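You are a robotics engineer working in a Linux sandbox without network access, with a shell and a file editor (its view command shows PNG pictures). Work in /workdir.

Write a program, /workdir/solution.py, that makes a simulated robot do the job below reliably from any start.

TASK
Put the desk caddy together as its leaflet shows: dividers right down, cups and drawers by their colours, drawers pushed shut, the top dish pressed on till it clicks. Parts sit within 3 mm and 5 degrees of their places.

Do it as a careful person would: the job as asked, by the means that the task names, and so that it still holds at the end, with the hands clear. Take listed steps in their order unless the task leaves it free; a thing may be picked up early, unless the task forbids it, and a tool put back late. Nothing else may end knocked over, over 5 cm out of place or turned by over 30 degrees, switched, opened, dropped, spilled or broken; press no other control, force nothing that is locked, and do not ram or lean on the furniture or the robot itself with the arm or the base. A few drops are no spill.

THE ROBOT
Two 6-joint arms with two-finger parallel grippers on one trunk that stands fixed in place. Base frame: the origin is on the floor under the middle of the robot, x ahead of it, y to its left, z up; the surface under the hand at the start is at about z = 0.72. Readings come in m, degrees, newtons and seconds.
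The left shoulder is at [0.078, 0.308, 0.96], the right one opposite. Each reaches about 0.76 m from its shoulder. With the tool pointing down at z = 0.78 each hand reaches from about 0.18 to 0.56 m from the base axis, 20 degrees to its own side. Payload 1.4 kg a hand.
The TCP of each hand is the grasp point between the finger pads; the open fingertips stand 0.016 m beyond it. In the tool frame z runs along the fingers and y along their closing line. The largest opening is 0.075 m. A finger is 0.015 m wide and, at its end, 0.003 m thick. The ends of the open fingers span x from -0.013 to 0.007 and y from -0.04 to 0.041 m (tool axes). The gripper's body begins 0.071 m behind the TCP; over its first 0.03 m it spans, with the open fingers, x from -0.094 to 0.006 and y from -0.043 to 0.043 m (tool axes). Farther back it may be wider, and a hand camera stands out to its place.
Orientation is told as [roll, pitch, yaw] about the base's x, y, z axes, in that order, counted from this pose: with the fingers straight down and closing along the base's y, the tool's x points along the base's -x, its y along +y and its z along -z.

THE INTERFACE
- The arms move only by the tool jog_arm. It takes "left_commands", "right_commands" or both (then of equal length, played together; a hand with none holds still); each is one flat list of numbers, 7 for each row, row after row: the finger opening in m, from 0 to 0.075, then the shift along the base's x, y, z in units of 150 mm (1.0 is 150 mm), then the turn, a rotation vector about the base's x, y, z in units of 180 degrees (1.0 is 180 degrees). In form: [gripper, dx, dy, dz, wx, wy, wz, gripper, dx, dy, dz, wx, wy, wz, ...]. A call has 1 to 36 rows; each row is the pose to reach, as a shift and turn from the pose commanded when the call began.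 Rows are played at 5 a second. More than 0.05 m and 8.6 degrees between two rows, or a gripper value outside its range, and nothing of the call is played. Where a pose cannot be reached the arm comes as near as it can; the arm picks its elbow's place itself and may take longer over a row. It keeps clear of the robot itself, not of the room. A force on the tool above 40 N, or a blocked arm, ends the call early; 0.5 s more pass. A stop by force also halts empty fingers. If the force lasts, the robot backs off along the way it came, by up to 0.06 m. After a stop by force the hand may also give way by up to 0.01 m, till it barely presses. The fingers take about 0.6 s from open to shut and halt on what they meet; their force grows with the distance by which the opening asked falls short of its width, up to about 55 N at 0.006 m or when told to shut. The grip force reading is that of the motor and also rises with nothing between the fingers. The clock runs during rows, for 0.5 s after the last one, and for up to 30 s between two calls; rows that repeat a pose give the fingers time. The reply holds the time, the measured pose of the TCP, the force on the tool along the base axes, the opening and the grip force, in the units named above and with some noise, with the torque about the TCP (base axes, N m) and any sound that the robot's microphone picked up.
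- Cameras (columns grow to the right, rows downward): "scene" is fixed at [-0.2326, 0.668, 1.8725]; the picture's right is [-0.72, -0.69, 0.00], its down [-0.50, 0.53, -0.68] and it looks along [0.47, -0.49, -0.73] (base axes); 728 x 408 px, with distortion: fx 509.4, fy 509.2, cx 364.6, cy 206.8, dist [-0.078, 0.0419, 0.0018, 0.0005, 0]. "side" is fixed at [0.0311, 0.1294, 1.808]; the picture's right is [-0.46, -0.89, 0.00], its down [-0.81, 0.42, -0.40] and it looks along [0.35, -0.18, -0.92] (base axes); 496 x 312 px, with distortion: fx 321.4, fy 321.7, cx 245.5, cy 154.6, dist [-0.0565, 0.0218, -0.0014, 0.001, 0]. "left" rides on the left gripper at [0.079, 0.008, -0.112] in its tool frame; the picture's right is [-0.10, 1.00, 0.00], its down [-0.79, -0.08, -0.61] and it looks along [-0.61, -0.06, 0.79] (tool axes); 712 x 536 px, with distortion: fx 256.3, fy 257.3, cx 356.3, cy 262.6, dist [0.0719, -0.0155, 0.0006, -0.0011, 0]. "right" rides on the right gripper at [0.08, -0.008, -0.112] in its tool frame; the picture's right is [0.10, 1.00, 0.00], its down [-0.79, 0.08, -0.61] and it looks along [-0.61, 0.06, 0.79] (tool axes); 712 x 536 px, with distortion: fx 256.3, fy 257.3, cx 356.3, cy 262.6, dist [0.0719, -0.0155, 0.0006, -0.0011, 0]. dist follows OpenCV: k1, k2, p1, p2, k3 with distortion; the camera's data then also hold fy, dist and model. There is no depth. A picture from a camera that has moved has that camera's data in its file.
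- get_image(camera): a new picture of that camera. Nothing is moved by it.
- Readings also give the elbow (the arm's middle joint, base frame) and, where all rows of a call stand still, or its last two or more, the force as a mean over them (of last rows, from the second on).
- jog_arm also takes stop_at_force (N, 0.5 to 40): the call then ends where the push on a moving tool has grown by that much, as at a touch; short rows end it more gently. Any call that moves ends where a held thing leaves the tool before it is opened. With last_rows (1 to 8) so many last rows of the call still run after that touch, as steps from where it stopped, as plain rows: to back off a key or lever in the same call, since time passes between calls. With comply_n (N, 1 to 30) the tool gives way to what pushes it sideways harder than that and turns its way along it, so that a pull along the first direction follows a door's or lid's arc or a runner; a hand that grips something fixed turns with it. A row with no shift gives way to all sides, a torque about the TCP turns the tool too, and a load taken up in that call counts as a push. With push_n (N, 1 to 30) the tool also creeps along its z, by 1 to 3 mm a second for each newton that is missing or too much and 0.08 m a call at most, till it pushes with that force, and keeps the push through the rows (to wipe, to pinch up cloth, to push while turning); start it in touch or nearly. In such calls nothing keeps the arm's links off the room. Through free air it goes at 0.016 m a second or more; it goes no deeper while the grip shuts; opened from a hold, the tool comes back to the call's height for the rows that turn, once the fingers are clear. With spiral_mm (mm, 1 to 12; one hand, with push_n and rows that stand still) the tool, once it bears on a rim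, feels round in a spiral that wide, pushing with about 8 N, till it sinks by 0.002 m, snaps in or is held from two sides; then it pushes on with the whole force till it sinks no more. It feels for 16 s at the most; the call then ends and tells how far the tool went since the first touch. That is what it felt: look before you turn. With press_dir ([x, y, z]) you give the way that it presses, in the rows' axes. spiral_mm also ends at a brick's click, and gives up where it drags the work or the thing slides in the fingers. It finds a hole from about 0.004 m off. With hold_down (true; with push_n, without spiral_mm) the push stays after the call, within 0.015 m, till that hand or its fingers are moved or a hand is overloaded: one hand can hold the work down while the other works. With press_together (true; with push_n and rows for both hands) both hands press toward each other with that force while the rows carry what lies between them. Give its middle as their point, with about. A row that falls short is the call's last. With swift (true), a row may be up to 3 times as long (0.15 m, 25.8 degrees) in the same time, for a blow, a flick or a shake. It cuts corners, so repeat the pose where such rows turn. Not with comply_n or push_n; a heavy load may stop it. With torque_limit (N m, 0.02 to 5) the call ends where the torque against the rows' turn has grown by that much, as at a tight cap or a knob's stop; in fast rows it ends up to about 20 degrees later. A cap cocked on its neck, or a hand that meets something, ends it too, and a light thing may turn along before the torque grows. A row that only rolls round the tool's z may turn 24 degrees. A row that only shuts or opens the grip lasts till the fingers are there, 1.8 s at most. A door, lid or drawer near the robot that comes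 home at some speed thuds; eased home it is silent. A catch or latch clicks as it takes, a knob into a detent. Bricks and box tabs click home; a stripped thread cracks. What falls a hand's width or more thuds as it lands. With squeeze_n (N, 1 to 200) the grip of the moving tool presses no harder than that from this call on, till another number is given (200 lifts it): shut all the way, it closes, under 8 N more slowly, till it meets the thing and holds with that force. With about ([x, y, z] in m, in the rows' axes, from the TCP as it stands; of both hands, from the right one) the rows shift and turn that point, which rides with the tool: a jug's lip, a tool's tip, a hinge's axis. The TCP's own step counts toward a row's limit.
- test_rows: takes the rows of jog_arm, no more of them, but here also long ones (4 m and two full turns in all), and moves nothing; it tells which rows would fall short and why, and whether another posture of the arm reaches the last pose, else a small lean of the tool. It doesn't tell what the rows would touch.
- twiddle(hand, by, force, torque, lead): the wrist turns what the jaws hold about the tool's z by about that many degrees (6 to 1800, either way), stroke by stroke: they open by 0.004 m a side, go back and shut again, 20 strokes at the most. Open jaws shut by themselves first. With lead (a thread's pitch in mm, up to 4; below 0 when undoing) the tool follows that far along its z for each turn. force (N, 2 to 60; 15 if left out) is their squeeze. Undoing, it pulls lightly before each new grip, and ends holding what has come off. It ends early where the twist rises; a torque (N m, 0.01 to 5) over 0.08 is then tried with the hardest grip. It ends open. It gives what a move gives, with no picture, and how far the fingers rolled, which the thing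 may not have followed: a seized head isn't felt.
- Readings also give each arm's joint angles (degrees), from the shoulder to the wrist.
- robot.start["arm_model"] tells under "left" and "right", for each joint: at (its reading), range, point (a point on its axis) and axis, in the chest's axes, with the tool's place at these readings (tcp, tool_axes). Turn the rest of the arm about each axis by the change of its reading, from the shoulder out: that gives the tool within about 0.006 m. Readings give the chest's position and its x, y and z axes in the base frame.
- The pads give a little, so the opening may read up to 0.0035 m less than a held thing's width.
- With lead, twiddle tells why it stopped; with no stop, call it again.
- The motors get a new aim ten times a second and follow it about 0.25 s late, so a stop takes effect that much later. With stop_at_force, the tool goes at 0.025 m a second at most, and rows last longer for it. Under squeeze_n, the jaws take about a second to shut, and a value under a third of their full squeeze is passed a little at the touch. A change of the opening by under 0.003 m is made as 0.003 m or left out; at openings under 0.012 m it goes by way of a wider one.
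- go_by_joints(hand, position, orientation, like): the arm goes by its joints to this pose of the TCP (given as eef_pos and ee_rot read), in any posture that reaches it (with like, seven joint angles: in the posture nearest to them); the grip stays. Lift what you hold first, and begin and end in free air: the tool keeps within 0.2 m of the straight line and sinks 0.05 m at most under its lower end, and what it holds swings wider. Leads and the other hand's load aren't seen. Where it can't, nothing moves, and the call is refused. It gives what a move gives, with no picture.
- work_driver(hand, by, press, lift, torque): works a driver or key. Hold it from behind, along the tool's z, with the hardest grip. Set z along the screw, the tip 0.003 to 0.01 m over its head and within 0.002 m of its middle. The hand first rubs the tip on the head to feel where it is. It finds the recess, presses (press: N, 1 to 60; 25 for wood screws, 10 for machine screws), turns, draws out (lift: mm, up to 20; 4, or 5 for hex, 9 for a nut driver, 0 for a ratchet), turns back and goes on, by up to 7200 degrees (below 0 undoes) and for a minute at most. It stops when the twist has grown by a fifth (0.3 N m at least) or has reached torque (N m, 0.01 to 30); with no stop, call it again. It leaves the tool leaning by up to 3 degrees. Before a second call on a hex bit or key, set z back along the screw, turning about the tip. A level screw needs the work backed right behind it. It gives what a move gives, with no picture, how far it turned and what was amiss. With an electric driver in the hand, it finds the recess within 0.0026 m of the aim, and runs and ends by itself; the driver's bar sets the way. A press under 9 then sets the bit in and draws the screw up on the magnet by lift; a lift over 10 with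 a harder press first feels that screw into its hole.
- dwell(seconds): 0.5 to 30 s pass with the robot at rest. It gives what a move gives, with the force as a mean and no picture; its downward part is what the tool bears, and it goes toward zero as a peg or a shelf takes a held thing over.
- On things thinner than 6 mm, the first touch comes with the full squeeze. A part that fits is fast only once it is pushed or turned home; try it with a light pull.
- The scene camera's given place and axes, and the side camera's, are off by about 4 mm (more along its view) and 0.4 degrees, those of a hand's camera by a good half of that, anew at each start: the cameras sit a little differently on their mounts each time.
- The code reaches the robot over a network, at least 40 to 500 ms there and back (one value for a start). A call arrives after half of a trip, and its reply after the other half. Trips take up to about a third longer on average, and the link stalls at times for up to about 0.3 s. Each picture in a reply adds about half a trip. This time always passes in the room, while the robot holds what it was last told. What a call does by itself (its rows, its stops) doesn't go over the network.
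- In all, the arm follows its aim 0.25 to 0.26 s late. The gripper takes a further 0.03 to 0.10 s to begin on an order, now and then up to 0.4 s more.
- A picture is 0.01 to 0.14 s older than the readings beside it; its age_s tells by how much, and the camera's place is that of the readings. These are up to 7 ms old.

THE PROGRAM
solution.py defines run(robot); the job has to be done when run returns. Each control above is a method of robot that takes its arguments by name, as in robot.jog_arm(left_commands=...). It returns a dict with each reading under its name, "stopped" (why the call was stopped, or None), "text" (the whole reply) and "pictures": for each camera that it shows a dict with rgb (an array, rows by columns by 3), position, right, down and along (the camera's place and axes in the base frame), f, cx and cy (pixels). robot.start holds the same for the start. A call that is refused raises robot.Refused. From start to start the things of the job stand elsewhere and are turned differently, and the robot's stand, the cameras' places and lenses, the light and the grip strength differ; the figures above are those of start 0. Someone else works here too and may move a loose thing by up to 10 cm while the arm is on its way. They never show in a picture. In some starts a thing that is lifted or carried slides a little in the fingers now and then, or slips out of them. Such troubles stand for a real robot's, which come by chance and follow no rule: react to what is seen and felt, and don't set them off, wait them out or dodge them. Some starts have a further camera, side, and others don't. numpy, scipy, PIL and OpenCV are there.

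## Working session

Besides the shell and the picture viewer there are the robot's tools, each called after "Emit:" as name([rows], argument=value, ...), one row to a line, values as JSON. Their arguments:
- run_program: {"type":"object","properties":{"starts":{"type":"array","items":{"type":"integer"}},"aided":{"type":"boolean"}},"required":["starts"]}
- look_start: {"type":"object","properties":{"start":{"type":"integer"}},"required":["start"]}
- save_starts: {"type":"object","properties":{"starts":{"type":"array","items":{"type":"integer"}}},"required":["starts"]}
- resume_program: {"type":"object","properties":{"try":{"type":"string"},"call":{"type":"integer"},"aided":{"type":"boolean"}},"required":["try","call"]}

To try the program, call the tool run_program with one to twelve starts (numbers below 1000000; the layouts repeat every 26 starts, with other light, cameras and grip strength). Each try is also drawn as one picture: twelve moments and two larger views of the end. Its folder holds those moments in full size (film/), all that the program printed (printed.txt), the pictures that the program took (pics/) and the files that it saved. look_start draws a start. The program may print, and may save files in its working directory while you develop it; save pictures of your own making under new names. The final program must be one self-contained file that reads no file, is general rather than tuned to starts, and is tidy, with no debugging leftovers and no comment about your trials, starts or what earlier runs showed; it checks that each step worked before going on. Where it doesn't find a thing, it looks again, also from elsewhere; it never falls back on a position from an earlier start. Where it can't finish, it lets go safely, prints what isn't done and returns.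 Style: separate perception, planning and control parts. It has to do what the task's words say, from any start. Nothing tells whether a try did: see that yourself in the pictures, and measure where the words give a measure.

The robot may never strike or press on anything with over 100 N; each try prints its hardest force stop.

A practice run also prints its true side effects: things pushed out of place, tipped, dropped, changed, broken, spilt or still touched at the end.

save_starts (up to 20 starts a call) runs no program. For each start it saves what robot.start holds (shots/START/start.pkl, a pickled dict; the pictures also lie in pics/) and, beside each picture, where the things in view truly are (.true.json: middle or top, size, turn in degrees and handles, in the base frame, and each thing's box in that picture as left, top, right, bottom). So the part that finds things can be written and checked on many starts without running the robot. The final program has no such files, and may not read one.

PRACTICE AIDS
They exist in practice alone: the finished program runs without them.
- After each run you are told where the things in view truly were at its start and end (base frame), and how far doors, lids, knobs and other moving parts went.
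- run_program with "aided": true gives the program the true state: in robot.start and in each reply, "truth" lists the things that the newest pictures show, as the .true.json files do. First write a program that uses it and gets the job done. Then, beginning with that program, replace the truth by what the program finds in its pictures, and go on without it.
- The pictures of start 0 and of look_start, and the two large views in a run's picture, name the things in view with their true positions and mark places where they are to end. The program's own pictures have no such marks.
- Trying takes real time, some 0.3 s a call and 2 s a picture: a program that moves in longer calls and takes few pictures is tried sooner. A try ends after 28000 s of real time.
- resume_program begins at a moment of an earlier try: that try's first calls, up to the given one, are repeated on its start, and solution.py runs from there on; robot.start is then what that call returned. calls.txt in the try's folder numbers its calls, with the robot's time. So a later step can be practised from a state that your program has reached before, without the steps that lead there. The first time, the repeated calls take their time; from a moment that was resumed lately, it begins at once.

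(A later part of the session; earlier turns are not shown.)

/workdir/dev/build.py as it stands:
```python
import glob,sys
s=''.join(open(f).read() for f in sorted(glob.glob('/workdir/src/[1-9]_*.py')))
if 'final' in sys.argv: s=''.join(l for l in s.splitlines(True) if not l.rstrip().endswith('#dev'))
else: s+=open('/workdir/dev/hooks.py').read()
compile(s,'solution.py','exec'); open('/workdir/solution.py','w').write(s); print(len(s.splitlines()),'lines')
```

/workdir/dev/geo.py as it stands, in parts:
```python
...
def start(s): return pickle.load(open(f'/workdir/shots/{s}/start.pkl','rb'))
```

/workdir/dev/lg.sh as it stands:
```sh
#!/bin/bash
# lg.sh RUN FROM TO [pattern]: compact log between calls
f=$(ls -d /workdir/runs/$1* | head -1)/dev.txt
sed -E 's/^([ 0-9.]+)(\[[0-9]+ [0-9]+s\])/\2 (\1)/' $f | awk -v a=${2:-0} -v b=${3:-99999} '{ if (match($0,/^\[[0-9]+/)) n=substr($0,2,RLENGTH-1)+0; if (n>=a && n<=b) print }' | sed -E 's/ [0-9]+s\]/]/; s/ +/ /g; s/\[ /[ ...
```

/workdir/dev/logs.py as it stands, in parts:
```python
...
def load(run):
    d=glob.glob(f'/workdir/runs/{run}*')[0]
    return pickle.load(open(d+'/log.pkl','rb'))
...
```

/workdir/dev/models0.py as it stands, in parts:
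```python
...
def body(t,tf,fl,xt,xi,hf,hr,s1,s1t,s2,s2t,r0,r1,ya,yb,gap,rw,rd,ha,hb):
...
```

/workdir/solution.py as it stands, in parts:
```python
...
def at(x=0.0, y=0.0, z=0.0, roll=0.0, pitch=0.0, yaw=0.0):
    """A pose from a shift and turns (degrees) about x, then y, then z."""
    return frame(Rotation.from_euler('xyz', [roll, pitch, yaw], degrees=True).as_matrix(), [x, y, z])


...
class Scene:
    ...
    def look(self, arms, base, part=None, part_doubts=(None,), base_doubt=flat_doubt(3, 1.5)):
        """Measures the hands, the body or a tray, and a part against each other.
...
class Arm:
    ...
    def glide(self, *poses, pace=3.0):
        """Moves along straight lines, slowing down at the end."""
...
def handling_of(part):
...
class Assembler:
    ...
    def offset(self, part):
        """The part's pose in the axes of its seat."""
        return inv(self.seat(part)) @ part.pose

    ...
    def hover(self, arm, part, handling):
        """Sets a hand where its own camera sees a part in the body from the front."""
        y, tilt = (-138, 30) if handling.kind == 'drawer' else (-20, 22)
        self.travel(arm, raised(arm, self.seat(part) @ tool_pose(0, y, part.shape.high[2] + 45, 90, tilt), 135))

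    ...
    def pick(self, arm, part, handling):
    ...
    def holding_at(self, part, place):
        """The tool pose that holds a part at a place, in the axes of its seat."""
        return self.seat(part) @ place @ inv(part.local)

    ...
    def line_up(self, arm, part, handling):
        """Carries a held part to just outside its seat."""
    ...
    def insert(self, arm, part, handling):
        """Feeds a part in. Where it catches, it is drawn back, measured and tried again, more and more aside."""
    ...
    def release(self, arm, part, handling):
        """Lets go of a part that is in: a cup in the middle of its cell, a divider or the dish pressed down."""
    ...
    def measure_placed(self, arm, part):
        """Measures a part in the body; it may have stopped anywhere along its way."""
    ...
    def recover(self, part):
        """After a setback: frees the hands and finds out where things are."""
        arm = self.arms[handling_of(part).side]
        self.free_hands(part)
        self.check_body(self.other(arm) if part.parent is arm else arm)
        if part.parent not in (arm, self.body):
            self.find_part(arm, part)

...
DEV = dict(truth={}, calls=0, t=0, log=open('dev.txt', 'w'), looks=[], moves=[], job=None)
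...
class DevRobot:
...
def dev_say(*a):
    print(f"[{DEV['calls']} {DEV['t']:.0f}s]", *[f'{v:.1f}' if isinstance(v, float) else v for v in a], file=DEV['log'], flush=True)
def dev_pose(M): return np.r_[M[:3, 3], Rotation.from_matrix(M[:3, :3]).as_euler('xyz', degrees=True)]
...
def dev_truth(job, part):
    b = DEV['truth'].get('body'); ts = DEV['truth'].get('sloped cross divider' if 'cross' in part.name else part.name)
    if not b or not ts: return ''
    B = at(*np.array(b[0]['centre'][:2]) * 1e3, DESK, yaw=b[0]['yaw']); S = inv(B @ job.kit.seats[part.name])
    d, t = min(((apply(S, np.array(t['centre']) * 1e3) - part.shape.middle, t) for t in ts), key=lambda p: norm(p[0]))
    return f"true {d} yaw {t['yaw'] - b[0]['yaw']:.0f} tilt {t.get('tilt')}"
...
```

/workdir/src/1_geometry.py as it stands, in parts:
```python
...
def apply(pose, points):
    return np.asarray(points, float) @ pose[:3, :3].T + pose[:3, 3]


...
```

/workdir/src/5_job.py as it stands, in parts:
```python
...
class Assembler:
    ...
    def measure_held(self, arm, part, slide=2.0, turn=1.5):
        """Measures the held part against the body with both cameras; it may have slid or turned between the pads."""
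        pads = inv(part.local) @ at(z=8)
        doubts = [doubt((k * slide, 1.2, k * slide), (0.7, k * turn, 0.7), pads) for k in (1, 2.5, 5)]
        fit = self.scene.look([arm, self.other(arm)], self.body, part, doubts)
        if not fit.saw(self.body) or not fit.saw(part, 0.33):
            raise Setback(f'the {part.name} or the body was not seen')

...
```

```bash
cd /workdir/dev; cat t50.py; cat > t52.py <<'EOF'
import pickle,glob,numpy as np
np.set_printoptions(precision=2,suppress=True,linewidth=200)
for d in sorted(glob.glob('/workdir/runs/02[67]_*')):
    mv=pickle.load(open(d+'/moves.pkl','rb')); out=d[-11:]
    for side in('left','right'):
        ms=[m for m in mv if m['side']==side]; L=[[] for _ in range(6)]
        for a,b in zip(ms,ms[1:]):
            r=b['rows']
            if len(r)<4: continue
            lag=np.degrees(r[-1]-b['q']); 
            for j in range(6):
                step=np.degrees(np.diff(r[-6:,j])); tot=step.sum()
                if abs(tot)>1.0 and (step*np.sign(tot)>=-1e-6).all() and abs(step[-1])>1e-6: L[j].append(lag[j]*np.sign(tot))
        out+=f"  {side} {np.array([np.median(x) for x in L])}"
    print(out)
EOF
python3 t52.py
```

```text
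exec(open('/workdir/dev/rp.py').read())
import sys
r=Run('026_start50'); out=[]
for d in sorted(sum([glob.glob(f'/workdir/runs/{p}*') for p in sys.argv[1:]],[])):
    for m in pickle.load(open(d+'/moves.pkl','rb')):
        a=r.arms[m['side']]; R=m['rows']
        if len(R)>2 and np.abs(R[-1]-R[-2]).max()<1e-9 and np.abs(R[-1]-R[0]).max()>1e-3:
            out.append((round(apart(a.forward(m['q']),a.forward(R[-1]))[0],1),os.path.basename(d),m['call'],len(R)))
out.sort(); print(len(out),np.percentile([o[0] for o in out],[50,90,99])); print(*out[-14:],sep='\n')
026_start50  left [0.23 0.71 0.48 0.33 0.47 0.29]  right [ nan 0.73 0.11 0.26 0.31  nan]
026_start51  left [0.3  0.69 0.54 0.43 0.21 0.33]  right [ nan 0.83 0.46 0.51 0.12  nan]
026_start52  left [ 0.4   0.72  0.52  0.23 -0.01  0.36]  right [ nan 0.75 0.27 0.3  0.44  nan]
026_start53  left [ 0.93  0.63  0.41  0.29 -0.27  0.02]  right [ nan 0.75 0.47 0.38 0.17  nan]
026_start54  left [0.26 0.66 0.45 0.38 0.5  0.33]  right [ nan 0.72 0.26 0.26 0.62  nan]
026_start55  left [0.28 0.71 0.6  0.42 0.44 0.31]  right [ nan 0.66 0.36 0.38 0.54  nan]
026_start56  left [0.27 0.74 0.56 0.52 0.53 0.38]  right [ nan 0.7  0.28 0.36 0.61  nan]
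026_start57  left [0.32 0.77 0.46 0.37 0.64 0.28]  right [ nan 0.7  0.27 0.45 0.62  nan]
026_start58  left [0.23 0.76 0.53 0.28 0.38 0.44]  right [ nan 0.67 0.42 0.45  nan 0.35]
026_start59  left [0.22 0.66 0.5  0.33 0.35 0.39]  right [0.11 0.69 0.32 0.29 0.45 0.33]
026_start60  left [0.22 0.71 0.46 0.35 0.51 0.41]  right [ nan 0.88 0.17 0.27 0.54 0.44]
026_start61  left [0.3  0.7  0.48 0.23  nan 0.39]  right [ nan 0.71 0.43 0.41 0.46  nan]
027_start62  left [0.25 0.67 0.37 0.29 0.51 0.3 ]  right [ nan 0.74 0.39 0.44 0.38 0.71]
027_start63  left [0.25 0.75 0.53 0.31 0.79 0.43]  right [ nan 0.73 0.26 0.37  nan  nan]
027_start64  left [0.28 0.69 0.52 0.44  nan 0.34]  right [0.38 0.48 0.54 0.48 0.48 0.36]
027_start65  left [0.29 0.83 0.61 0.71 0.45 0.29]  right [ nan 0.81 0.26 0.31 0.56  nan]
027_start66  left [0.34 0.73 0.58 0.27 0.34 0.3 ]  right [ nan 0.74 0.41 0.41 0.16  nan]
027_start67  left [0.19 0.63 0.47 0.47 0.51 0.31]  right [ nan 0.72 0.26 0.32  nan  nan]
027_start68  left [0.36 0.73 0.6  0.39  nan 0.37]  right [ nan 0.72 0.25 0.32 0.65  nan]
027_start69  left [0.26 0.72 0.56 0.36 0.6  0.36]  right [ nan 0.64 0.28 0.54 0.63  nan]
027_start70  left [0.29 0.69 0.42 0.33 0.37 0.34]  right [  nan  0.77 -0.08  0.12   nan   nan]
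027_start71  left [0.31 0.73 0.52 0.34  nan 0.4 ]  right [ 0.    0.69  0.33  0.41  0.22 -0.03]
027_start72  left [0.28 0.71 0.5  0.5  0.31 0.32]  right [ nan 0.72 0.41 0.37 0.35  nan]
027_start73  left [ 0.3   0.78  0.5   0.32 -0.12  0.38]  right [ nan 0.67 0.39 0.37  nan  nan]
numpy/_core/fromnumeric.py:3860: RuntimeWarning: Mean of empty slice.
  return _methods._mean(a, axis=axis, dtype=dtype,
numpy/_core/_methods.py:144: RuntimeWarning: invalid value encountered in scalar divide
  ret = ret.dtype.type(ret / rcount)
```

```bash
cd /workdir/dev; cat > t53.py <<'EOF'
import pickle,glob,numpy as np,warnings
warnings.simplefilter('ignore')
np.set_printoptions(precision=2,suppress=True,linewidth=200)
F0=np.array([0.18,0.62,0.35,0.26,0.30,0.20])
res=[[] for _ in range(6)]
for d in sorted(glob.glob('/workdir/runs/02[567]_*')):
    mv=pickle.load(open(d+'/moves.pkl','rb')); out=d[-11:]
    for side in('left','right'):
        ms=[m for m in mv if m['side']==side]; L=[[] for _ in range(6)]
        for a,b in zip(ms,ms[1:]):
            r=b['rows']
            if len(r)<4 or np.abs(r[-1]-r[0]).max()<1e-3: continue
            isgo=np.abs(r[-1]-r[-2]).max()<1e-9
            lag=np.degrees(r[-1]-b['q'])
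            for j in range(6):
                step=np.degrees(np.diff(r[-7:,j])); tot=step.sum()
                if abs(tot)>1.2 and (step*np.sign(tot)>=-1e-6).all():
                    L[j].append((lag[j]*np.sign(tot),np.sign(tot),isgo))
        L=[np.array(x).reshape(-1,3) for x in L]
        med=lambda j,g,s=None: np.median([v[0] for v in L[j] if v[2]==g and (s is None or v[1]==s)])
        if d[-11:-8]=='027': print(out,side.ljust(5),'go+',np.array([med(j,1,1) for j in range(6)]),'go-',np.array([med(j,1,-1) for j in range(6)]),'gl+',np.array([med(j,0,1) for j in range(6)]),'gl-',np.array([med(j,0,-1) for j in range(6)]))
        for j in range(6):
            for v in L[j]: res[j].append((v[0]-F0[j],v[0]-med(j,v[2]),v[0]-med(j,v[2],v[1]),v[2]))
for j in range(6):
    r=np.array(res[j])
    for g in(0,1): print(j,g,(r[:,3]==g).sum(),'median abs',np.median(np.abs(r[r[:,3]==g,:3]),axis=0),'90%',np.percentile(np.abs(r[r[:,3]==g,:3]),90,axis=0))
EOF
python3 t53.py
```

```text
027_start62 left  go+ [0.17 0.63 0.25 0.46 0.38 0.19] go- [0.21 0.6  0.65 0.21 0.31 0.25] gl+ [0.29 0.47 0.36 0.29 0.51 0.2 ] gl- [0.24 0.85 0.37 0.33  nan 0.44]
027_start62 right go+ [0.11 0.35 0.38 0.17 0.34 0.26] go- [ 0.24  0.87 -0.07  0.46  0.35  0.46] gl+ [0.36 0.48 0.49 0.29 0.5   nan] gl- [ nan 1.1  0.3  0.48  nan 0.71]
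027_start63 left  go+ [0.21 0.73 0.25 0.55 0.37 0.4 ] go- [0.1  0.44 0.86 0.37 0.43 0.24] gl+ [0.39 0.68 0.34 0.17  nan 0.48] gl- [0.14 0.81 0.57 0.44 1.24 0.16]
027_start63 right go+ [0.19 0.91 0.51 0.38 0.41 0.35] go- [0.08 0.7  0.93 0.34 0.39 0.28] gl+ [ nan 0.62 0.27 0.36  nan  nan] gl- [ nan 0.9  0.45 0.41  nan  nan]
027_start64 left  go+ [0.08 0.53 0.28 0.34 0.44 0.26] go- [0.11 0.55 0.88 0.46 0.3  0.23] gl+ [0.32 0.62 0.44 0.36  nan 0.45] gl- [0.26 0.85 0.55 0.51  nan 0.37]
027_start64 right go+ [0.12 0.6  0.35 0.53 0.47 0.2 ] go- [0.18 0.6  0.39 0.3  0.37 0.41] gl+ [0.38 0.39 0.6  0.12 0.41  nan] gl- [ nan 1.1  0.03 0.61 0.25  nan]
027_start65 left  go+ [0.25 0.7  0.33 0.24 0.31 0.29] go- [0.15 0.65 0.51 0.28 0.41 0.32] gl+ [0.32 0.68 0.78 0.76 0.51 0.29] gl- [0.26 0.86 0.42 0.67  nan 0.23]
027_start65 right go+ [0.09 0.47 0.34 0.38 0.49 0.26] go- [ 0.25  0.62 -0.19  0.28  0.36  0.42] gl+ [ nan 0.68 0.21 0.23 0.56  nan] gl- [ nan 0.92 0.6  0.33  nan  nan]
027_start66 left  go+ [0.27 0.56 0.34 0.4  0.25 0.37] go- [0.15 0.45 0.74 0.29 0.38 0.24] gl+ [0.3  0.6  0.46 0.09 0.5  0.37] gl- [0.34 0.89 0.56 0.3   nan 0.62]
027_start66 right go+ [0.14 0.66 0.16 0.38 0.39 0.28] go- [0.22 0.74 0.48 0.29 0.36 0.28] gl+ [ nan 0.61 0.38 0.29 0.1   nan] gl- [ nan 0.84 0.49 0.47 0.36  nan]
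027_start67 left  go+ [0.15 0.58 0.28 0.31 0.37 0.2 ] go- [0.09 0.67 0.71 0.35 0.35 0.18] gl+ [0.13 0.55 0.58 0.23  nan 0.11] gl- [0.26 0.9  0.43 0.6   nan 0.45]
027_start67 right go+ [0.05 0.62 0.36 0.42 0.49 0.22] go- [0.33 0.68 0.98 0.28 0.35 0.28] gl+ [ nan 0.62 0.22 0.22  nan  nan] gl- [ nan 0.91 0.47 0.36  nan  nan]
027_start68 left  go+ [0.3  0.53 0.4  0.44 0.4  0.39] go- [0.2  0.57 0.15 0.33 0.37 0.29] gl+ [0.39 0.64 0.43 0.51  nan 0.38] gl- [0.27 0.86 0.71 0.34  nan 0.47]
027_start68 right go+ [0.09 0.57 0.28 0.34 0.23 0.23] go- [0.23 0.69 0.87 0.33 0.27 0.31] gl+ [ nan 0.57 0.16 0.31 0.38  nan] gl- [ nan 0.97 0.54 0.31  nan  nan]
027_start69 left  go+ [0.08 0.72 0.39 0.1  0.41 0.23] go- [0.11 0.58 1.17 0.4  0.23 0.22] gl+ [0.32 0.66 0.51 0.29  nan 0.37] gl- [0.1  0.86 0.56 0.48  nan 0.39]
027_start69 right go+ [0.18 0.64 0.22 0.28 0.38 0.24] go- [0.32 0.45 0.44 0.67 0.25 0.27] gl+ [  nan  0.57  0.49 -0.04  0.63   nan] gl- [  nan  0.99 -0.27  0.59   nan   nan]
027_start70 left  go+ [0.13 0.61 0.11 0.13 0.4  0.21] go- [0.15 0.59 0.38 0.23 0.3  0.29] gl+ [0.28 0.61 0.33 0.22 0.02 0.34] gl- [0.31 0.8  0.57 0.38  nan 0.35]
027_start70 right go+ [0.09 0.59 0.27 0.44 0.35 0.21] go- [0.13 0.81 0.62 0.24 0.31 0.27] gl+ [  nan  0.51 -0.09  0.34   nan   nan] gl- [ nan 1.04 0.51 0.05  nan  nan]
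027_start71 left  go+ [0.3  0.71 0.2  0.37 0.41 0.42] go- [0.22 0.46 0.79 0.26 0.31 0.28] gl+ [0.36 0.7  0.5  0.21  nan 0.41] gl- [0.29 0.87 0.56 0.41  nan 0.37]
027_start71 right go+ [0.09 0.68 0.29 0.18 0.27 0.34] go- [0.15 0.64 0.58 0.18 0.28 0.36] gl+ [ nan 0.53 0.44 0.19 0.27  nan] gl- [ nan 1.08 0.23 0.43  nan  nan]
027_start72 left  go+ [0.05 0.76 0.08 0.5  0.31 0.3 ] go- [0.12 0.65 0.6  0.17 0.29 0.32] gl+ [0.26 0.64 0.29 0.54  nan 0.28] gl- [0.32 0.69 0.54 0.39  nan 0.31]
027_start72 right go+ [0.13 0.99 0.31 0.43 0.47 0.25] go- [0.2  0.84 0.85 0.19 0.38 0.28] gl+ [ nan 0.51 0.35 0.26 0.51  nan] gl- [ nan 1.08 0.59 0.38  nan  nan]
027_start73 left  go+ [0.33 0.62 0.39 0.21 0.36 0.2 ] go- [0.22 0.71 0.38 0.47 0.41 0.2 ] gl+ [ 0.3   0.74  0.46 -0.07 -0.12  0.25] gl- [0.35 0.84 0.55 0.56 0.25 0.33]
027_start73 right go+ [0.06 0.65 0.37 0.24 0.27 0.31] go- [0.04 0.68 0.4  0.47 0.37 0.25] gl+ [ nan 0.46 0.39 0.22  nan  nan] gl- [ nan 0.98 0.45 0.4   nan  nan]
0 0 671 median abs [0.11 0.08 0.07] 90% [0.3  0.23 0.21]
0 1 1585 median abs [0.1  0.09 0.08] 90% [0.24 0.24 0.22]
1 0 3345 median abs [0.18 0.18 0.13] 90% [0.54 0.51 0.42]
1 1 1601 median abs [0.18 0.17 0.16] 90% [0.53 0.53 0.51]
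2 0 4135 median abs [0.26 0.23 0.22] 90% [0.79 0.76 0.73]
2 1 1573 median abs [0.26 0.25 0.22] 90% [0.8  0.78 0.76]
3 0 4490 median abs [0.26 0.25 0.24] 90% [0.79 0.79 0.76]
3 1 1578 median abs [0.23 0.21 0.2 ] 90% [0.61 0.59 0.57]
4 0 101 median abs [0.18 0.04 0.01] 90% [0.44 0.28 0.23]
4 1 1882 median abs [0.11 0.1  0.09] 90% [0.28 0.26 0.25]
5 0 605 median abs [0.17 0.11 0.1 ] 90% [0.4  0.28 0.27]
5 1 2032 median abs [0.14 0.12 0.11] 90% [0.33 0.3  0.29]
```

```bash
cd /workdir/dev; cat > mkres.py <<'EOF'
"""mkres.py RUN CALL EXPFILE: build solution.py that restores the state at a look and runs an experiment"""
import sys,glob,subprocess
subprocess.run(['python3','build.py'])
d=sorted(glob.glob(f'/workdir/runs/{sys.argv[1]}*'))[0]
s=open('/workdir/solution.py').read()+f'''
import json
def run(robot):
    d={d!r}; look=next(l for l in pickle.load(open(d+'/looks.pkl','rb')) if l['call']=={int(sys.argv[2])}); st=look['after']
    class R: pass
    r=R(); r.start={{'pictures':{{}}}}
    for h in('left','right'):
        r.start.update({{h+'_eef_pos':[.3,.3 if h=='left' else -.3,1],h+'_ee_rot':[0,0,0],h+'_opening':.075}}); r.start['pictures'][h]=json.load(open(d+f'/pics/000_{{h}}.json'))
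    DEV['job']=job=Assembler(r); k=job.kit; things={{t.name:t for t in [k.body,k.dividers_tray,k.drawers_tray]+k.parts}}
    for n,(p,l) in st['things'].items(): things[n].parent=things.get(p) or job.arms.get(p); things[n].local=l.copy()
    for h,dd in st['arms'].items():
        a=job.arms[h]; a.robot=DevRobot(robot)
        for kk,v in dd.items(): setattr(a,kk,copy.copy(v))
        for f,side in zip(a.fingers,(-1,1)): f.local=at(y=side*a.opening/2)
    job.scene.known=[things[n] for n in st['known']]; DEV['truth']=look['truth']; DEV['calls']=look['call']
    try: experiment(job,things)
    except Exception: dev_say('CRASH', traceback.format_exc()); print('CRASH', traceback.format_exc()[-600:])
    pickle.dump(DEV['looks'], open('looks.pkl', 'wb')); pickle.dump(DEV['moves'], open('moves.pkl', 'wb'))
'''+open(sys.argv[3]).read()
compile(s,'s','exec'); open('/workdir/solution.py','w').write(s)
EOF
cat > x_dish.py <<'EOF'
def experiment(job,things):
    part=things['top dish']; h=handling_of(part); arm=job.arms['left']
    old=list(h.way)
    new=[at(-1.5,-2.5,15.5,-4,4),at(-1.5,-2.5,5.5,-4,4),at(0.7,1.5,4.5,-4,4)]
    for n in range(10):
        name,h.way,h.guided=('old',old,0) if n%2 else ('new',new,5)
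        try:
            if part.parent is not arm:
                job.pick(arm,part,h); arm.glide(job.holding_at(part,h.porch),pace=4)
            job.line_up(arm,part,h)
            job.insert(arm,part,h); job.release(arm,part,h)
            job.hover(arm,part,h); job.measure_placed(arm,part)
            print(name,dev_truth(job,part),dev_pose(job.offset(part))); dev_say('RESULT',name,dev_truth(job,part))
        except Setback as e:
            print(name,'setback',e); job.recover(part)
EOF
python3 mkres.py 027_start65 502 x_dish.py
```

```text
1601 lines
```

Emit:
resume_program(try="027_start65", call=502, aided=true)

```text
start 65: the program ran to its end; ended at 1604 s after 341 calls; force stops 0; side effects: none; picture: runs/028_start65/film.png
truly, at the start (base frame, m): caddy body middle [0.547, -0.019, 0.77], turned -88.0 degrees; low long divider middle [0.558, -0.296, 0.751], turned -76.0 degrees; tall long divider middle [0.607, -0.285, 0.759], turned -76.0 degrees; sloped cross divider middle [0.461, -0.284, 0.762], turned -76.0 degrees; sloped cross divider middle [0.477, -0.352, 0.762], turned -76.0 degrees; blue pen cup middle [0.351, -0.3, 0.773], turned -76.0 degrees; pink clip cup middle [0.372, -0.388, 0.761], turned -76.0 degrees; red caddy drawer middle [0.368, 0.265, 0.737], turned -89.0 degrees; yellow caddy drawer middle [0.37, 0.18, 0.737], turned -89.0 degrees; green caddy drawer middle [0.523, 0.269, 0.737], turned -89.0 degrees; caddy top dish middle [0.528, 0.183, 0.735], turned -89.0 degrees; caddy drawers tray middle [0.445, 0.224, 0.725], turned -89.0 degrees; packet of large gloves middle [0.611, 0.442, 0.723], its own corners [[0.498, 0.349, 0.721], [0.613, 0.355, 0.72], [0.613, 0.53, 0.72], [0.499, 0.534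, 0.726]], 75% lying open; caddy dividers tray middle [0.481, -0.315, 0.729], turned -76.0 degrees
truly, at the end (base frame, m): caddy body middle [0.546, -0.041, 0.77], turned -94.0 degrees; low long divider middle [0.524, -0.067, 0.751], turned -95.0 degrees; tall long divider middle [0.562, -0.07, 0.759], turned -94.0 degrees; sloped cross divider middle [0.546, -0.039, 0.762], turned -94.0 degrees; sloped cross divider middle [0.541, -0.098, 0.762], turned -94.0 degrees; blue pen cup middle [0.581, -0.07, 0.773], turned -94.0 degrees; pink clip cup middle [0.503, -0.066, 0.761], turned -95.0 degrees; red caddy drawer middle [0.542, 0.05, 0.737], turned -94.0 degrees; yellow caddy drawer middle [0.542, 0.05, 0.767], turned -94.0 degrees; green caddy drawer middle [0.542, 0.05, 0.797], turned -94.0 degrees; caddy top dish middle [0.553, 0.049, 0.826], turned -94.0 degrees; caddy drawers tray middle [0.445, 0.224, 0.725], turned -89.0 degrees; caddy dividers tray middle [0.477, -0.316, 0.729], turned -76.0 degrees; desk organiser middle [0.866, 0.142, 0.776], turned -90.0 degrees; upper organiser drawer middle [0.861, 0.23, 0.789], slid to 0.0 (shut 0.0, open 0.145); lower organiser drawer middle [0.861, 0.23, 0.739], slid to 0.0 (shut 0.0, open 0.145)
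truly, parts that move: upper organiser drawer slides from 0 (shut) to 145 (open) mm: 0 at the start, 0 to 0 on the way, 0 at the end; lower organiser drawer slides from 0 (shut) to 145 (open) mm: 0 at the start, 0 to 0 on the way, 0 at the end
new true [-0.3  7.9  3. ] yaw 0 tilt 3 [-0.5 -0.9  2.7  3.3 -0.2 -0.2]
old true [-0.1  0.9  1. ] yaw 0 tilt 0 [ 0.9  0.6  0.3 -0.3 -0.   0.2]
new true [-1.3  6.8  3. ] yaw 0 tilt 3 [-1.2  2.4  3.7 -0.8 -0.3  0.1]
old true [-0.1  0.3  1. ] yaw 0 tilt 0 [ 0.6 -0.3  1.  -0.9 -0.4 -0.3]
new true [-0.1  0.3  1. ] yaw 1 tilt 0 [ 1.1 -0.4  0.9 -0.9 -0.7  0.2]
old true [-0.1  0.3  1. ] yaw 0 tilt 0 [ 0.6 -0.4  1.4 -0.3 -0.3 -0.1]
new true [0.8 1.3 1. ] yaw 0 tilt 0 [ 1.   0.1  0.5 -0.5 -0.3  0.1]
old true [ 0.8 -0.2  1. ] yaw 0 tilt 0 [ 0.5 -0.6  1.3 -0.3 -0.3 -0.1]
new true [-0.2 -0.3  1. ] yaw 1 tilt 0 [ 1.2 -0.4  0.6 -1.2 -0.8  0.2]
old true [-0.3  0.7  1. ] yaw 0 tilt 0 [ 0.8  0.   1.4 -0.5 -0.6  0.2]
```

```bash
cd /workdir/dev; W=200 ./lg.sh 028_start65 500 620
```

```text
[505] look body=0.69/865 top dis=0.51/184 body [-2.3 3.8 -0.1] | [3.1 -12.9 37.9 -4.4 4.3 -0.3] true [4.4 -13 37] yaw 0 tilt 7
[508] look body=0.69/858 top dis=0.42/200 moved [-0.2 -0.8 -1.2 -1.5 0.1 0.2] | [-1.1 -4 14 -5.7 4.2 0.4] true [0 -2.1 13] yaw 0 tilt 7
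[511] aimed [0.7 0.8 2.8]
[512] way [-1.5 -2.5 12.6] [-0.3 0.6 3.5 0.2 0 0.1]
[513] way [-1.5 -2.5 10.6] [0.7 0.1 0.5 0.1 -0.2 -0.1]
[514] way [-1.5 -2.5 8.6] [1 2 1.9 0.4 -0.3 -0]
[515] way [-1.5 -2.5 6.6] [0.3 0.5 4.1 0.2 -0.2 0]
[516] way [0.4 1 4.6] [-1.1 1.9 5 0.4 -0.1 0.2]
[517] way [0.7 1.5 2.6] [2.7 2.6 4 1 -0.4 -0]
[518] way [0.7 1.5 1.5] [-0.3 2.5 3.7 0.6 -0.3 0.1]
[519] bottom [1.5 2.4 2.3 -3.7 3.7 0]
[525] look body=0.70/891 top dis=0.51/206 moved [-0.5 -0.9 2.7 3.3 -0.2 -0.2] body [0.9 -3.8 0.2] | [-0.5 -0.9 2.7 3.3 -0.2 -0.2] true [-0.3 7.9 3] yaw 0 tilt 3
[525] RESULT new true [-0.3 7.9 3] yaw 0 tilt 3
[525] grasp top dish lean 0 tilt 25.0 ease 56.5
[528] look body=0.80/266 top dis=0.49/188 moved [0.3 2.8 -0.1 0.1 0.1 -0.1] body [0.6 -2.3 -0.1] | [-0.2 1.8 2.8 3.4 -0.1 -0.3] true [-0.3 7.9 3] yaw 0 tilt 3
[530] look body=0.78/299 top dis=0.61/196 moved [-0.6 5.4 1.1 -1 0 -0.1] body [1.6 -1 -0.3] | [-0.7 7.2 4.2 2.3 -0.1 -0.4] true [-0.3 7.9 3] yaw 0 tilt 3
[532] look body=0.75/396 top dis=0.61/191 moved [0.1 0.9 -0.5 0.8 0.1 0.2] | [-0.6 8.1 3.7 3.1 0 -0.2] true [-0.3 7.9 3] yaw 0 tilt 3
[534] look body=0.73/421 top dis=0.54/180 | [-0.5 8.3 3.7 3.4 0 -0.3] true [-0.3 7.9 3] yaw 0 tilt 3
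[535] gripped 52.6 [1.8 0.4 1 0 0 0]
[540] look body=0.70/861 top dis=0.55/178 moved [1.4 1.9 3.1 1.9 -0.2 0.1] body [-1.1 4.4 -0] | [0.5 -8.3 44.2 -2.6 3.8 0] true [1.2 -8.1 43] yaw 0 tilt 6
[543] look body=0.68/831 top dis=0.45/201 body [-1.3 1.4 0] | [3.2 -6.1 19.2 -4.5 3.3 -0.7] true [3.1 -5 18] yaw 0 tilt 7
[546] aimed [0.3 1.1 0.7]
[547] way [-1.5 -2.5 13.5] [-0.8 -1.6 -3.4 -0.4 0.1 0]
[548] way [-1.5 -2.5 11.5] [-1.4 -0.6 1.2 -0.2 0.1 0.1]
[549] way [-1.5 -2.5 9.5] [0.3 -1.8 -2.7 -0.3 0.2 0]
[550] way [-1.5 -2.5 7.5] [0.2 1.7 0.7 0.2 0 0.1]
[551] way [0.7 1.5 5.5] [-1.6 -1.5 0.1 -0.5 0.2 0.1]
[552] way [0.4 1.1 3.5] [1.6 -7.6 -1.5 -1.8 0.2 -0.5]
[553] way [0.3 1 1.5] [1.9 -9.4 0.4 -1.5 0.4 -0.5]
[554] way [0.3 1 0] [1.4 -9.4 0.6 -1.6 0.2 -0.6]
[555] bottom [2.7 -10.3 -0.9 -2.3 -0.2 -0.6]
[561] look body=0.69/900 top dis=0.55/186 moved [0.9 0.6 0.3 -0.3 0 0.2] body [1.7 -2.5 -0.5] | [0.9 0.6 0.3 -0.3 0 0.2] true [-0.1 0.9 1] yaw 0
[561] RESULT old true [-0.1 0.9 1] yaw 0
[561] grasp top dish lean 0 tilt 25.0 ease 41.9
[564] look body=0.76/378 top dis=0.57/207 moved [-1 -1.5 1.3 -0.6 0 0.2] body [-0.3 1.5 -0.3] | [-0.1 -0.9 1.7 -0.9 0 0.4] true [-0.1 0.9 1] yaw 0
[566] look body=0.72/395 top dis=0.70/183 moved [-0.3 -0.7 0.8 -0.4 -0.1 0] body [0.4 -1.3 0] | [-0.4 -1.6 2.5 -1.3 -0.1 0.4] true [-0.1 0.9 1] yaw 0
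[568] look body=0.68/472 top dis=0.68/163 body [-0.5 -1.3 0.2] | [-0.2 -0.8 1.8 -0.7 0 0.5] true [-0.1 0.9 1] yaw 0
[570] look body=0.68/528 top dis=0.59/154 body [0.2 -1 0.1] | [-0.2 -0.3 1.6 -0.2 -0.1 0.5] true [-0.1 0.9 1] yaw 0
[571] gripped 52.6 [0 0.9 1.5 0 0 0]
[576] look body=0.68/856 top dis=0.54/185 moved [1.2 0.5 2.6 2.2 0.2 0.2] body [-0.6 3.8 -0.2] | [-0.2 -9.6 39.2 -2.3 4.2 0.3] true [0.3 -9.1 38] yaw 0 tilt 6
[579] look body=0.66/819 top dis=0.48/213 moved [0.4 -1.2 -1.5 -2 -0.4 -0.4] body [-1.6 2.1 0] | [3.5 -10.5 14.7 -6.4 3.7 -0.7] true [4.2 -8 15] yaw -1 tilt 7
[584] aimed [1 1.2 4.1]
[585] way [-1.5 -2.5 13.5] [-0.4 -0.8 -0.3 -0.2 0.1 -0.1]
[586] way [-1.5 -2.5 11.5] [0.7 0.8 -1.5 0.1 0 -0.1]
[587] way [-1.5 -2.5 9.5] [-0.5 -1.7 1.3 -0.1 0 0.1]
[588] way [-1.5 -2.5 7.5] [0.2 1.3 -0.2 0.3 -0.2 -0]
[589] way [-1.5 -2.5 5.5] [1.3 1.8 0.1 0.4 -0.2 -0]
[590] way [0.7 1.5 3.5] [-1.5 1.3 2.5 0.1 -0.1 0]
[591] way [0.7 1.5 1.5] [-0.1 0.9 4.4 0.2 -0.1 -0.1]
[592] bottom [1.9 0.9 2.7 -4.2 3.8 -0.2]
[598] look body=0.69/868 top dis=0.54/195 moved [-1.2 2.4 3.7 -0.8 -0.3 0.1] body [1.2 -3.1 0.2] | [-1.2 2.4 3.7 -0.8 -0.3 0.1] true [-1.3 6.8 3] yaw 0 tilt 3
[598] RESULT new true [-1.3 6.8 3] yaw 0 tilt 3
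[598] grasp top dish lean 0 tilt 25.0 ease 38.6
[601] look body=0.76/345 top dis=0.55/190 moved [0 -4.3 0.2 1 -0.1 0.4] body [-1.7 2.8 -0.2] | [-1.2 -1.9 4 0.2 -0.3 0.5] true [-1.3 6.8 3] yaw 0 tilt 3
[603] look body=0.76/330 top dis=0.61/201 moved [0 6.4 -0.4 0.4 0 -0.2] body [1.9 -3.7 0] | [-1.3 4.5 3.6 0.6 -0.3 0.3] true [-1.3 6.8 3] yaw 0 tilt 3
[605] look body=0.73/440 top dis=0.54/193 moved [0.1 0.9 -0.8 0.8 0 -0] body [0.8 -1.6 0] | [-1.2 5.4 2.8 1.5 -0.3 0.3] true [-1.3 6.8 3] yaw 0 tilt 3
[607] look body=0.68/445 top dis=0.50/177 body [1.2 -1 -0.2] | [-1.1 6.1 2.8 2.2 -0.4 0.2] true [-1.3 6.8 3] yaw 0 tilt 3
[611] gripped 52.6 [0.8 0.6 1.1 0 0 0]
[616] look body=0.69/859 top dis=0.51/185 moved [1.3 1.2 3.1 1.8 0.2 0.2] body [-1.9 4.9 0] | [2.1 -9.6 37.9 -2.8 4.4 -0.1] true [3.3 -9 38] yaw -1 tilt 6
[619] look body=0.67/821 top dis=0.45/206 body [-1.5 1.6 0] | [3.3 -7.4 17.1 -4.3 3.5 -0.9] true [3.2 -6 16] yaw -1 tilt 6
[620] aimed [0.6 0.1 1]
```

```bash
cd /workdir/dev; cat > x_dish2.py <<'EOF'
def experiment(job,things):
    part=things['top dish']; h=handling_of(part); arm=job.arms['left']
    old=list(h.way)
    new=[at(-1.5,-2.5,15.5,-4,4),at(-1.5,-2.5,5.5,-4,4),at(0.7,1.5,4.5,-4,4)]
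    glide=arm.glide
    def logged(*a,**k):
        glide(*a,**k)
        if part.parent is arm and job.offset(part)[2,3]<22:
            keep={n:n.local for n in (part,job.body,*job.arms.values())}
            est=dev_pose(job.offset(part)); mid=apply(job.offset(part),part.shape.middle)-part.shape.middle
            log=DEV['log']; DEV['log']=open('/dev/null','w')
            try: job.measure_held(arm,part)
            except Setback: pass
            DEV['log']=log
            seen=apply(job.offset(part),part.shape.middle)-part.shape.middle
            dev_say('    est',mid,est[3:],'seen',seen,dev_pose(job.offset(part))[3:],dev_truth(job,part),'arm',dev_pose(inv(keep[arm])@arm.local),'part',dev_pose(inv(keep[part])@part.local),'body',dev_pose(inv(keep[job.body])@job.body.local)[:2])
            for n,l in keep.items(): n.local=l
    arm.glide=logged
    for n in range(4):
        name,h.way,h.guided=('old',old,0) if n%2 else ('new',new,5)
        try:
            if part.parent is not arm:
                job.pick(arm,part,h); arm.glide(job.holding_at(part,h.porch),pace=4)
            job.line_up(arm,part,h)
            job.insert(arm,part,h); job.release(arm,part,h)
            job.hover(arm,part,h); job.measure_placed(arm,part)
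            print(name,dev_truth(job,part),dev_pose(job.offset(part))); dev_say('RESULT',name,dev_truth(job,part))
        except Setback as e:
            print(name,'setback',e); job.recover(part)
EOF
python3 mkres.py 027_start65 502 x_dish2.py
```

```text
1601 lines
```

Emit:
resume_program(try="027_start65", call=502, aided=true)

```text
start 65: the program ran to its end; ended at 1384 s after 236 calls; force stops 0; side effects: none; picture: runs/029_start65/film.png
truly, at the start (base frame, m): caddy body middle [0.547, -0.019, 0.77], turned -88.0 degrees; low long divider middle [0.558, -0.296, 0.751], turned -76.0 degrees; tall long divider middle [0.607, -0.285, 0.759], turned -76.0 degrees; sloped cross divider middle [0.461, -0.284, 0.762], turned -76.0 degrees; sloped cross divider middle [0.477, -0.352, 0.762], turned -76.0 degrees; blue pen cup middle [0.351, -0.3, 0.773], turned -76.0 degrees; pink clip cup middle [0.372, -0.388, 0.761], turned -76.0 degrees; red caddy drawer middle [0.368, 0.265, 0.737], turned -89.0 degrees; yellow caddy drawer middle [0.37, 0.18, 0.737], turned -89.0 degrees; green caddy drawer middle [0.523, 0.269, 0.737], turned -89.0 degrees; caddy top dish middle [0.528, 0.183, 0.735], turned -89.0 degrees; caddy drawers tray middle [0.445, 0.224, 0.725], turned -89.0 degrees; packet of large gloves middle [0.611, 0.442, 0.723], its own corners [[0.498, 0.349, 0.721], [0.613, 0.355, 0.72], [0.613, 0.53, 0.72], [0.499, 0.534, 0.726]], 75% lying open; caddy dividers tray middle [0.481, -0.315, 0.729], turned -76.0 degrees
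truly, at the end (base frame, m): caddy body middle [0.542, -0.04, 0.77], turned -93.0 degrees; low long divider middle [0.522, -0.067, 0.751], turned -93.0 degrees; tall long divider middle [0.56, -0.069, 0.759], turned -93.0 degrees; sloped cross divider middle [0.543, -0.039, 0.762], turned -93.0 degrees; sloped cross divider middle [0.539, -0.098, 0.762], turned -92.0 degrees; blue pen cup middle [0.578, -0.069, 0.773], turned -93.0 degrees; pink clip cup middle [0.501, -0.067, 0.761], turned -92.0 degrees; red caddy drawer middle [0.538, 0.051, 0.737], turned -93.0 degrees; yellow caddy drawer middle [0.538, 0.051, 0.767], turned -93.0 degrees; green caddy drawer middle [0.539, 0.051, 0.797], turned -93.0 degrees; caddy top dish middle [0.547, 0.05, 0.826], turned -93.0 degrees; caddy drawers tray middle [0.445, 0.224, 0.725], turned -89.0 degrees; caddy dividers tray middle [0.477, -0.316, 0.729], turned -76.0 degrees; desk organiser middle [0.866, 0.142, 0.776], turned -90.0 degrees; upper organiser drawer middle [0.861, 0.23, 0.789], slid to 0.0 (shut 0.0, open 0.145); lower organiser drawer middle [0.861, 0.23, 0.739], slid to 0.0 (shut 0.0, open 0.145)
truly, parts that move: upper organiser drawer slides from 0 (shut) to 145 (open) mm: 0 at the start, 0 to 0 on the way, 0 at the end; lower organiser drawer slides from 0 (shut) to 145 (open) mm: 0 at the start, 0 to 0 on the way, 0 at the end
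new true [-0.  -0.1  1. ] yaw 0 tilt 0 [ 0.9  0.8  0.4  0.3 -0.1  0.3]
old true [-0.1 -0.7  1. ] yaw 1 tilt 0 [ 0.5 -0.5  0.9 -0.9 -0.6  0.2]
new true [-0.1 -0.7  1. ] yaw 1 tilt 0 [ 1.1  0.3  0.4 -0.3 -0.9  0. ]
old true [-0.1  0.3  1. ] yaw 0 tilt 0 [ 0.5 -0.3  1.6 -0.5 -0.1 -0.1]
```

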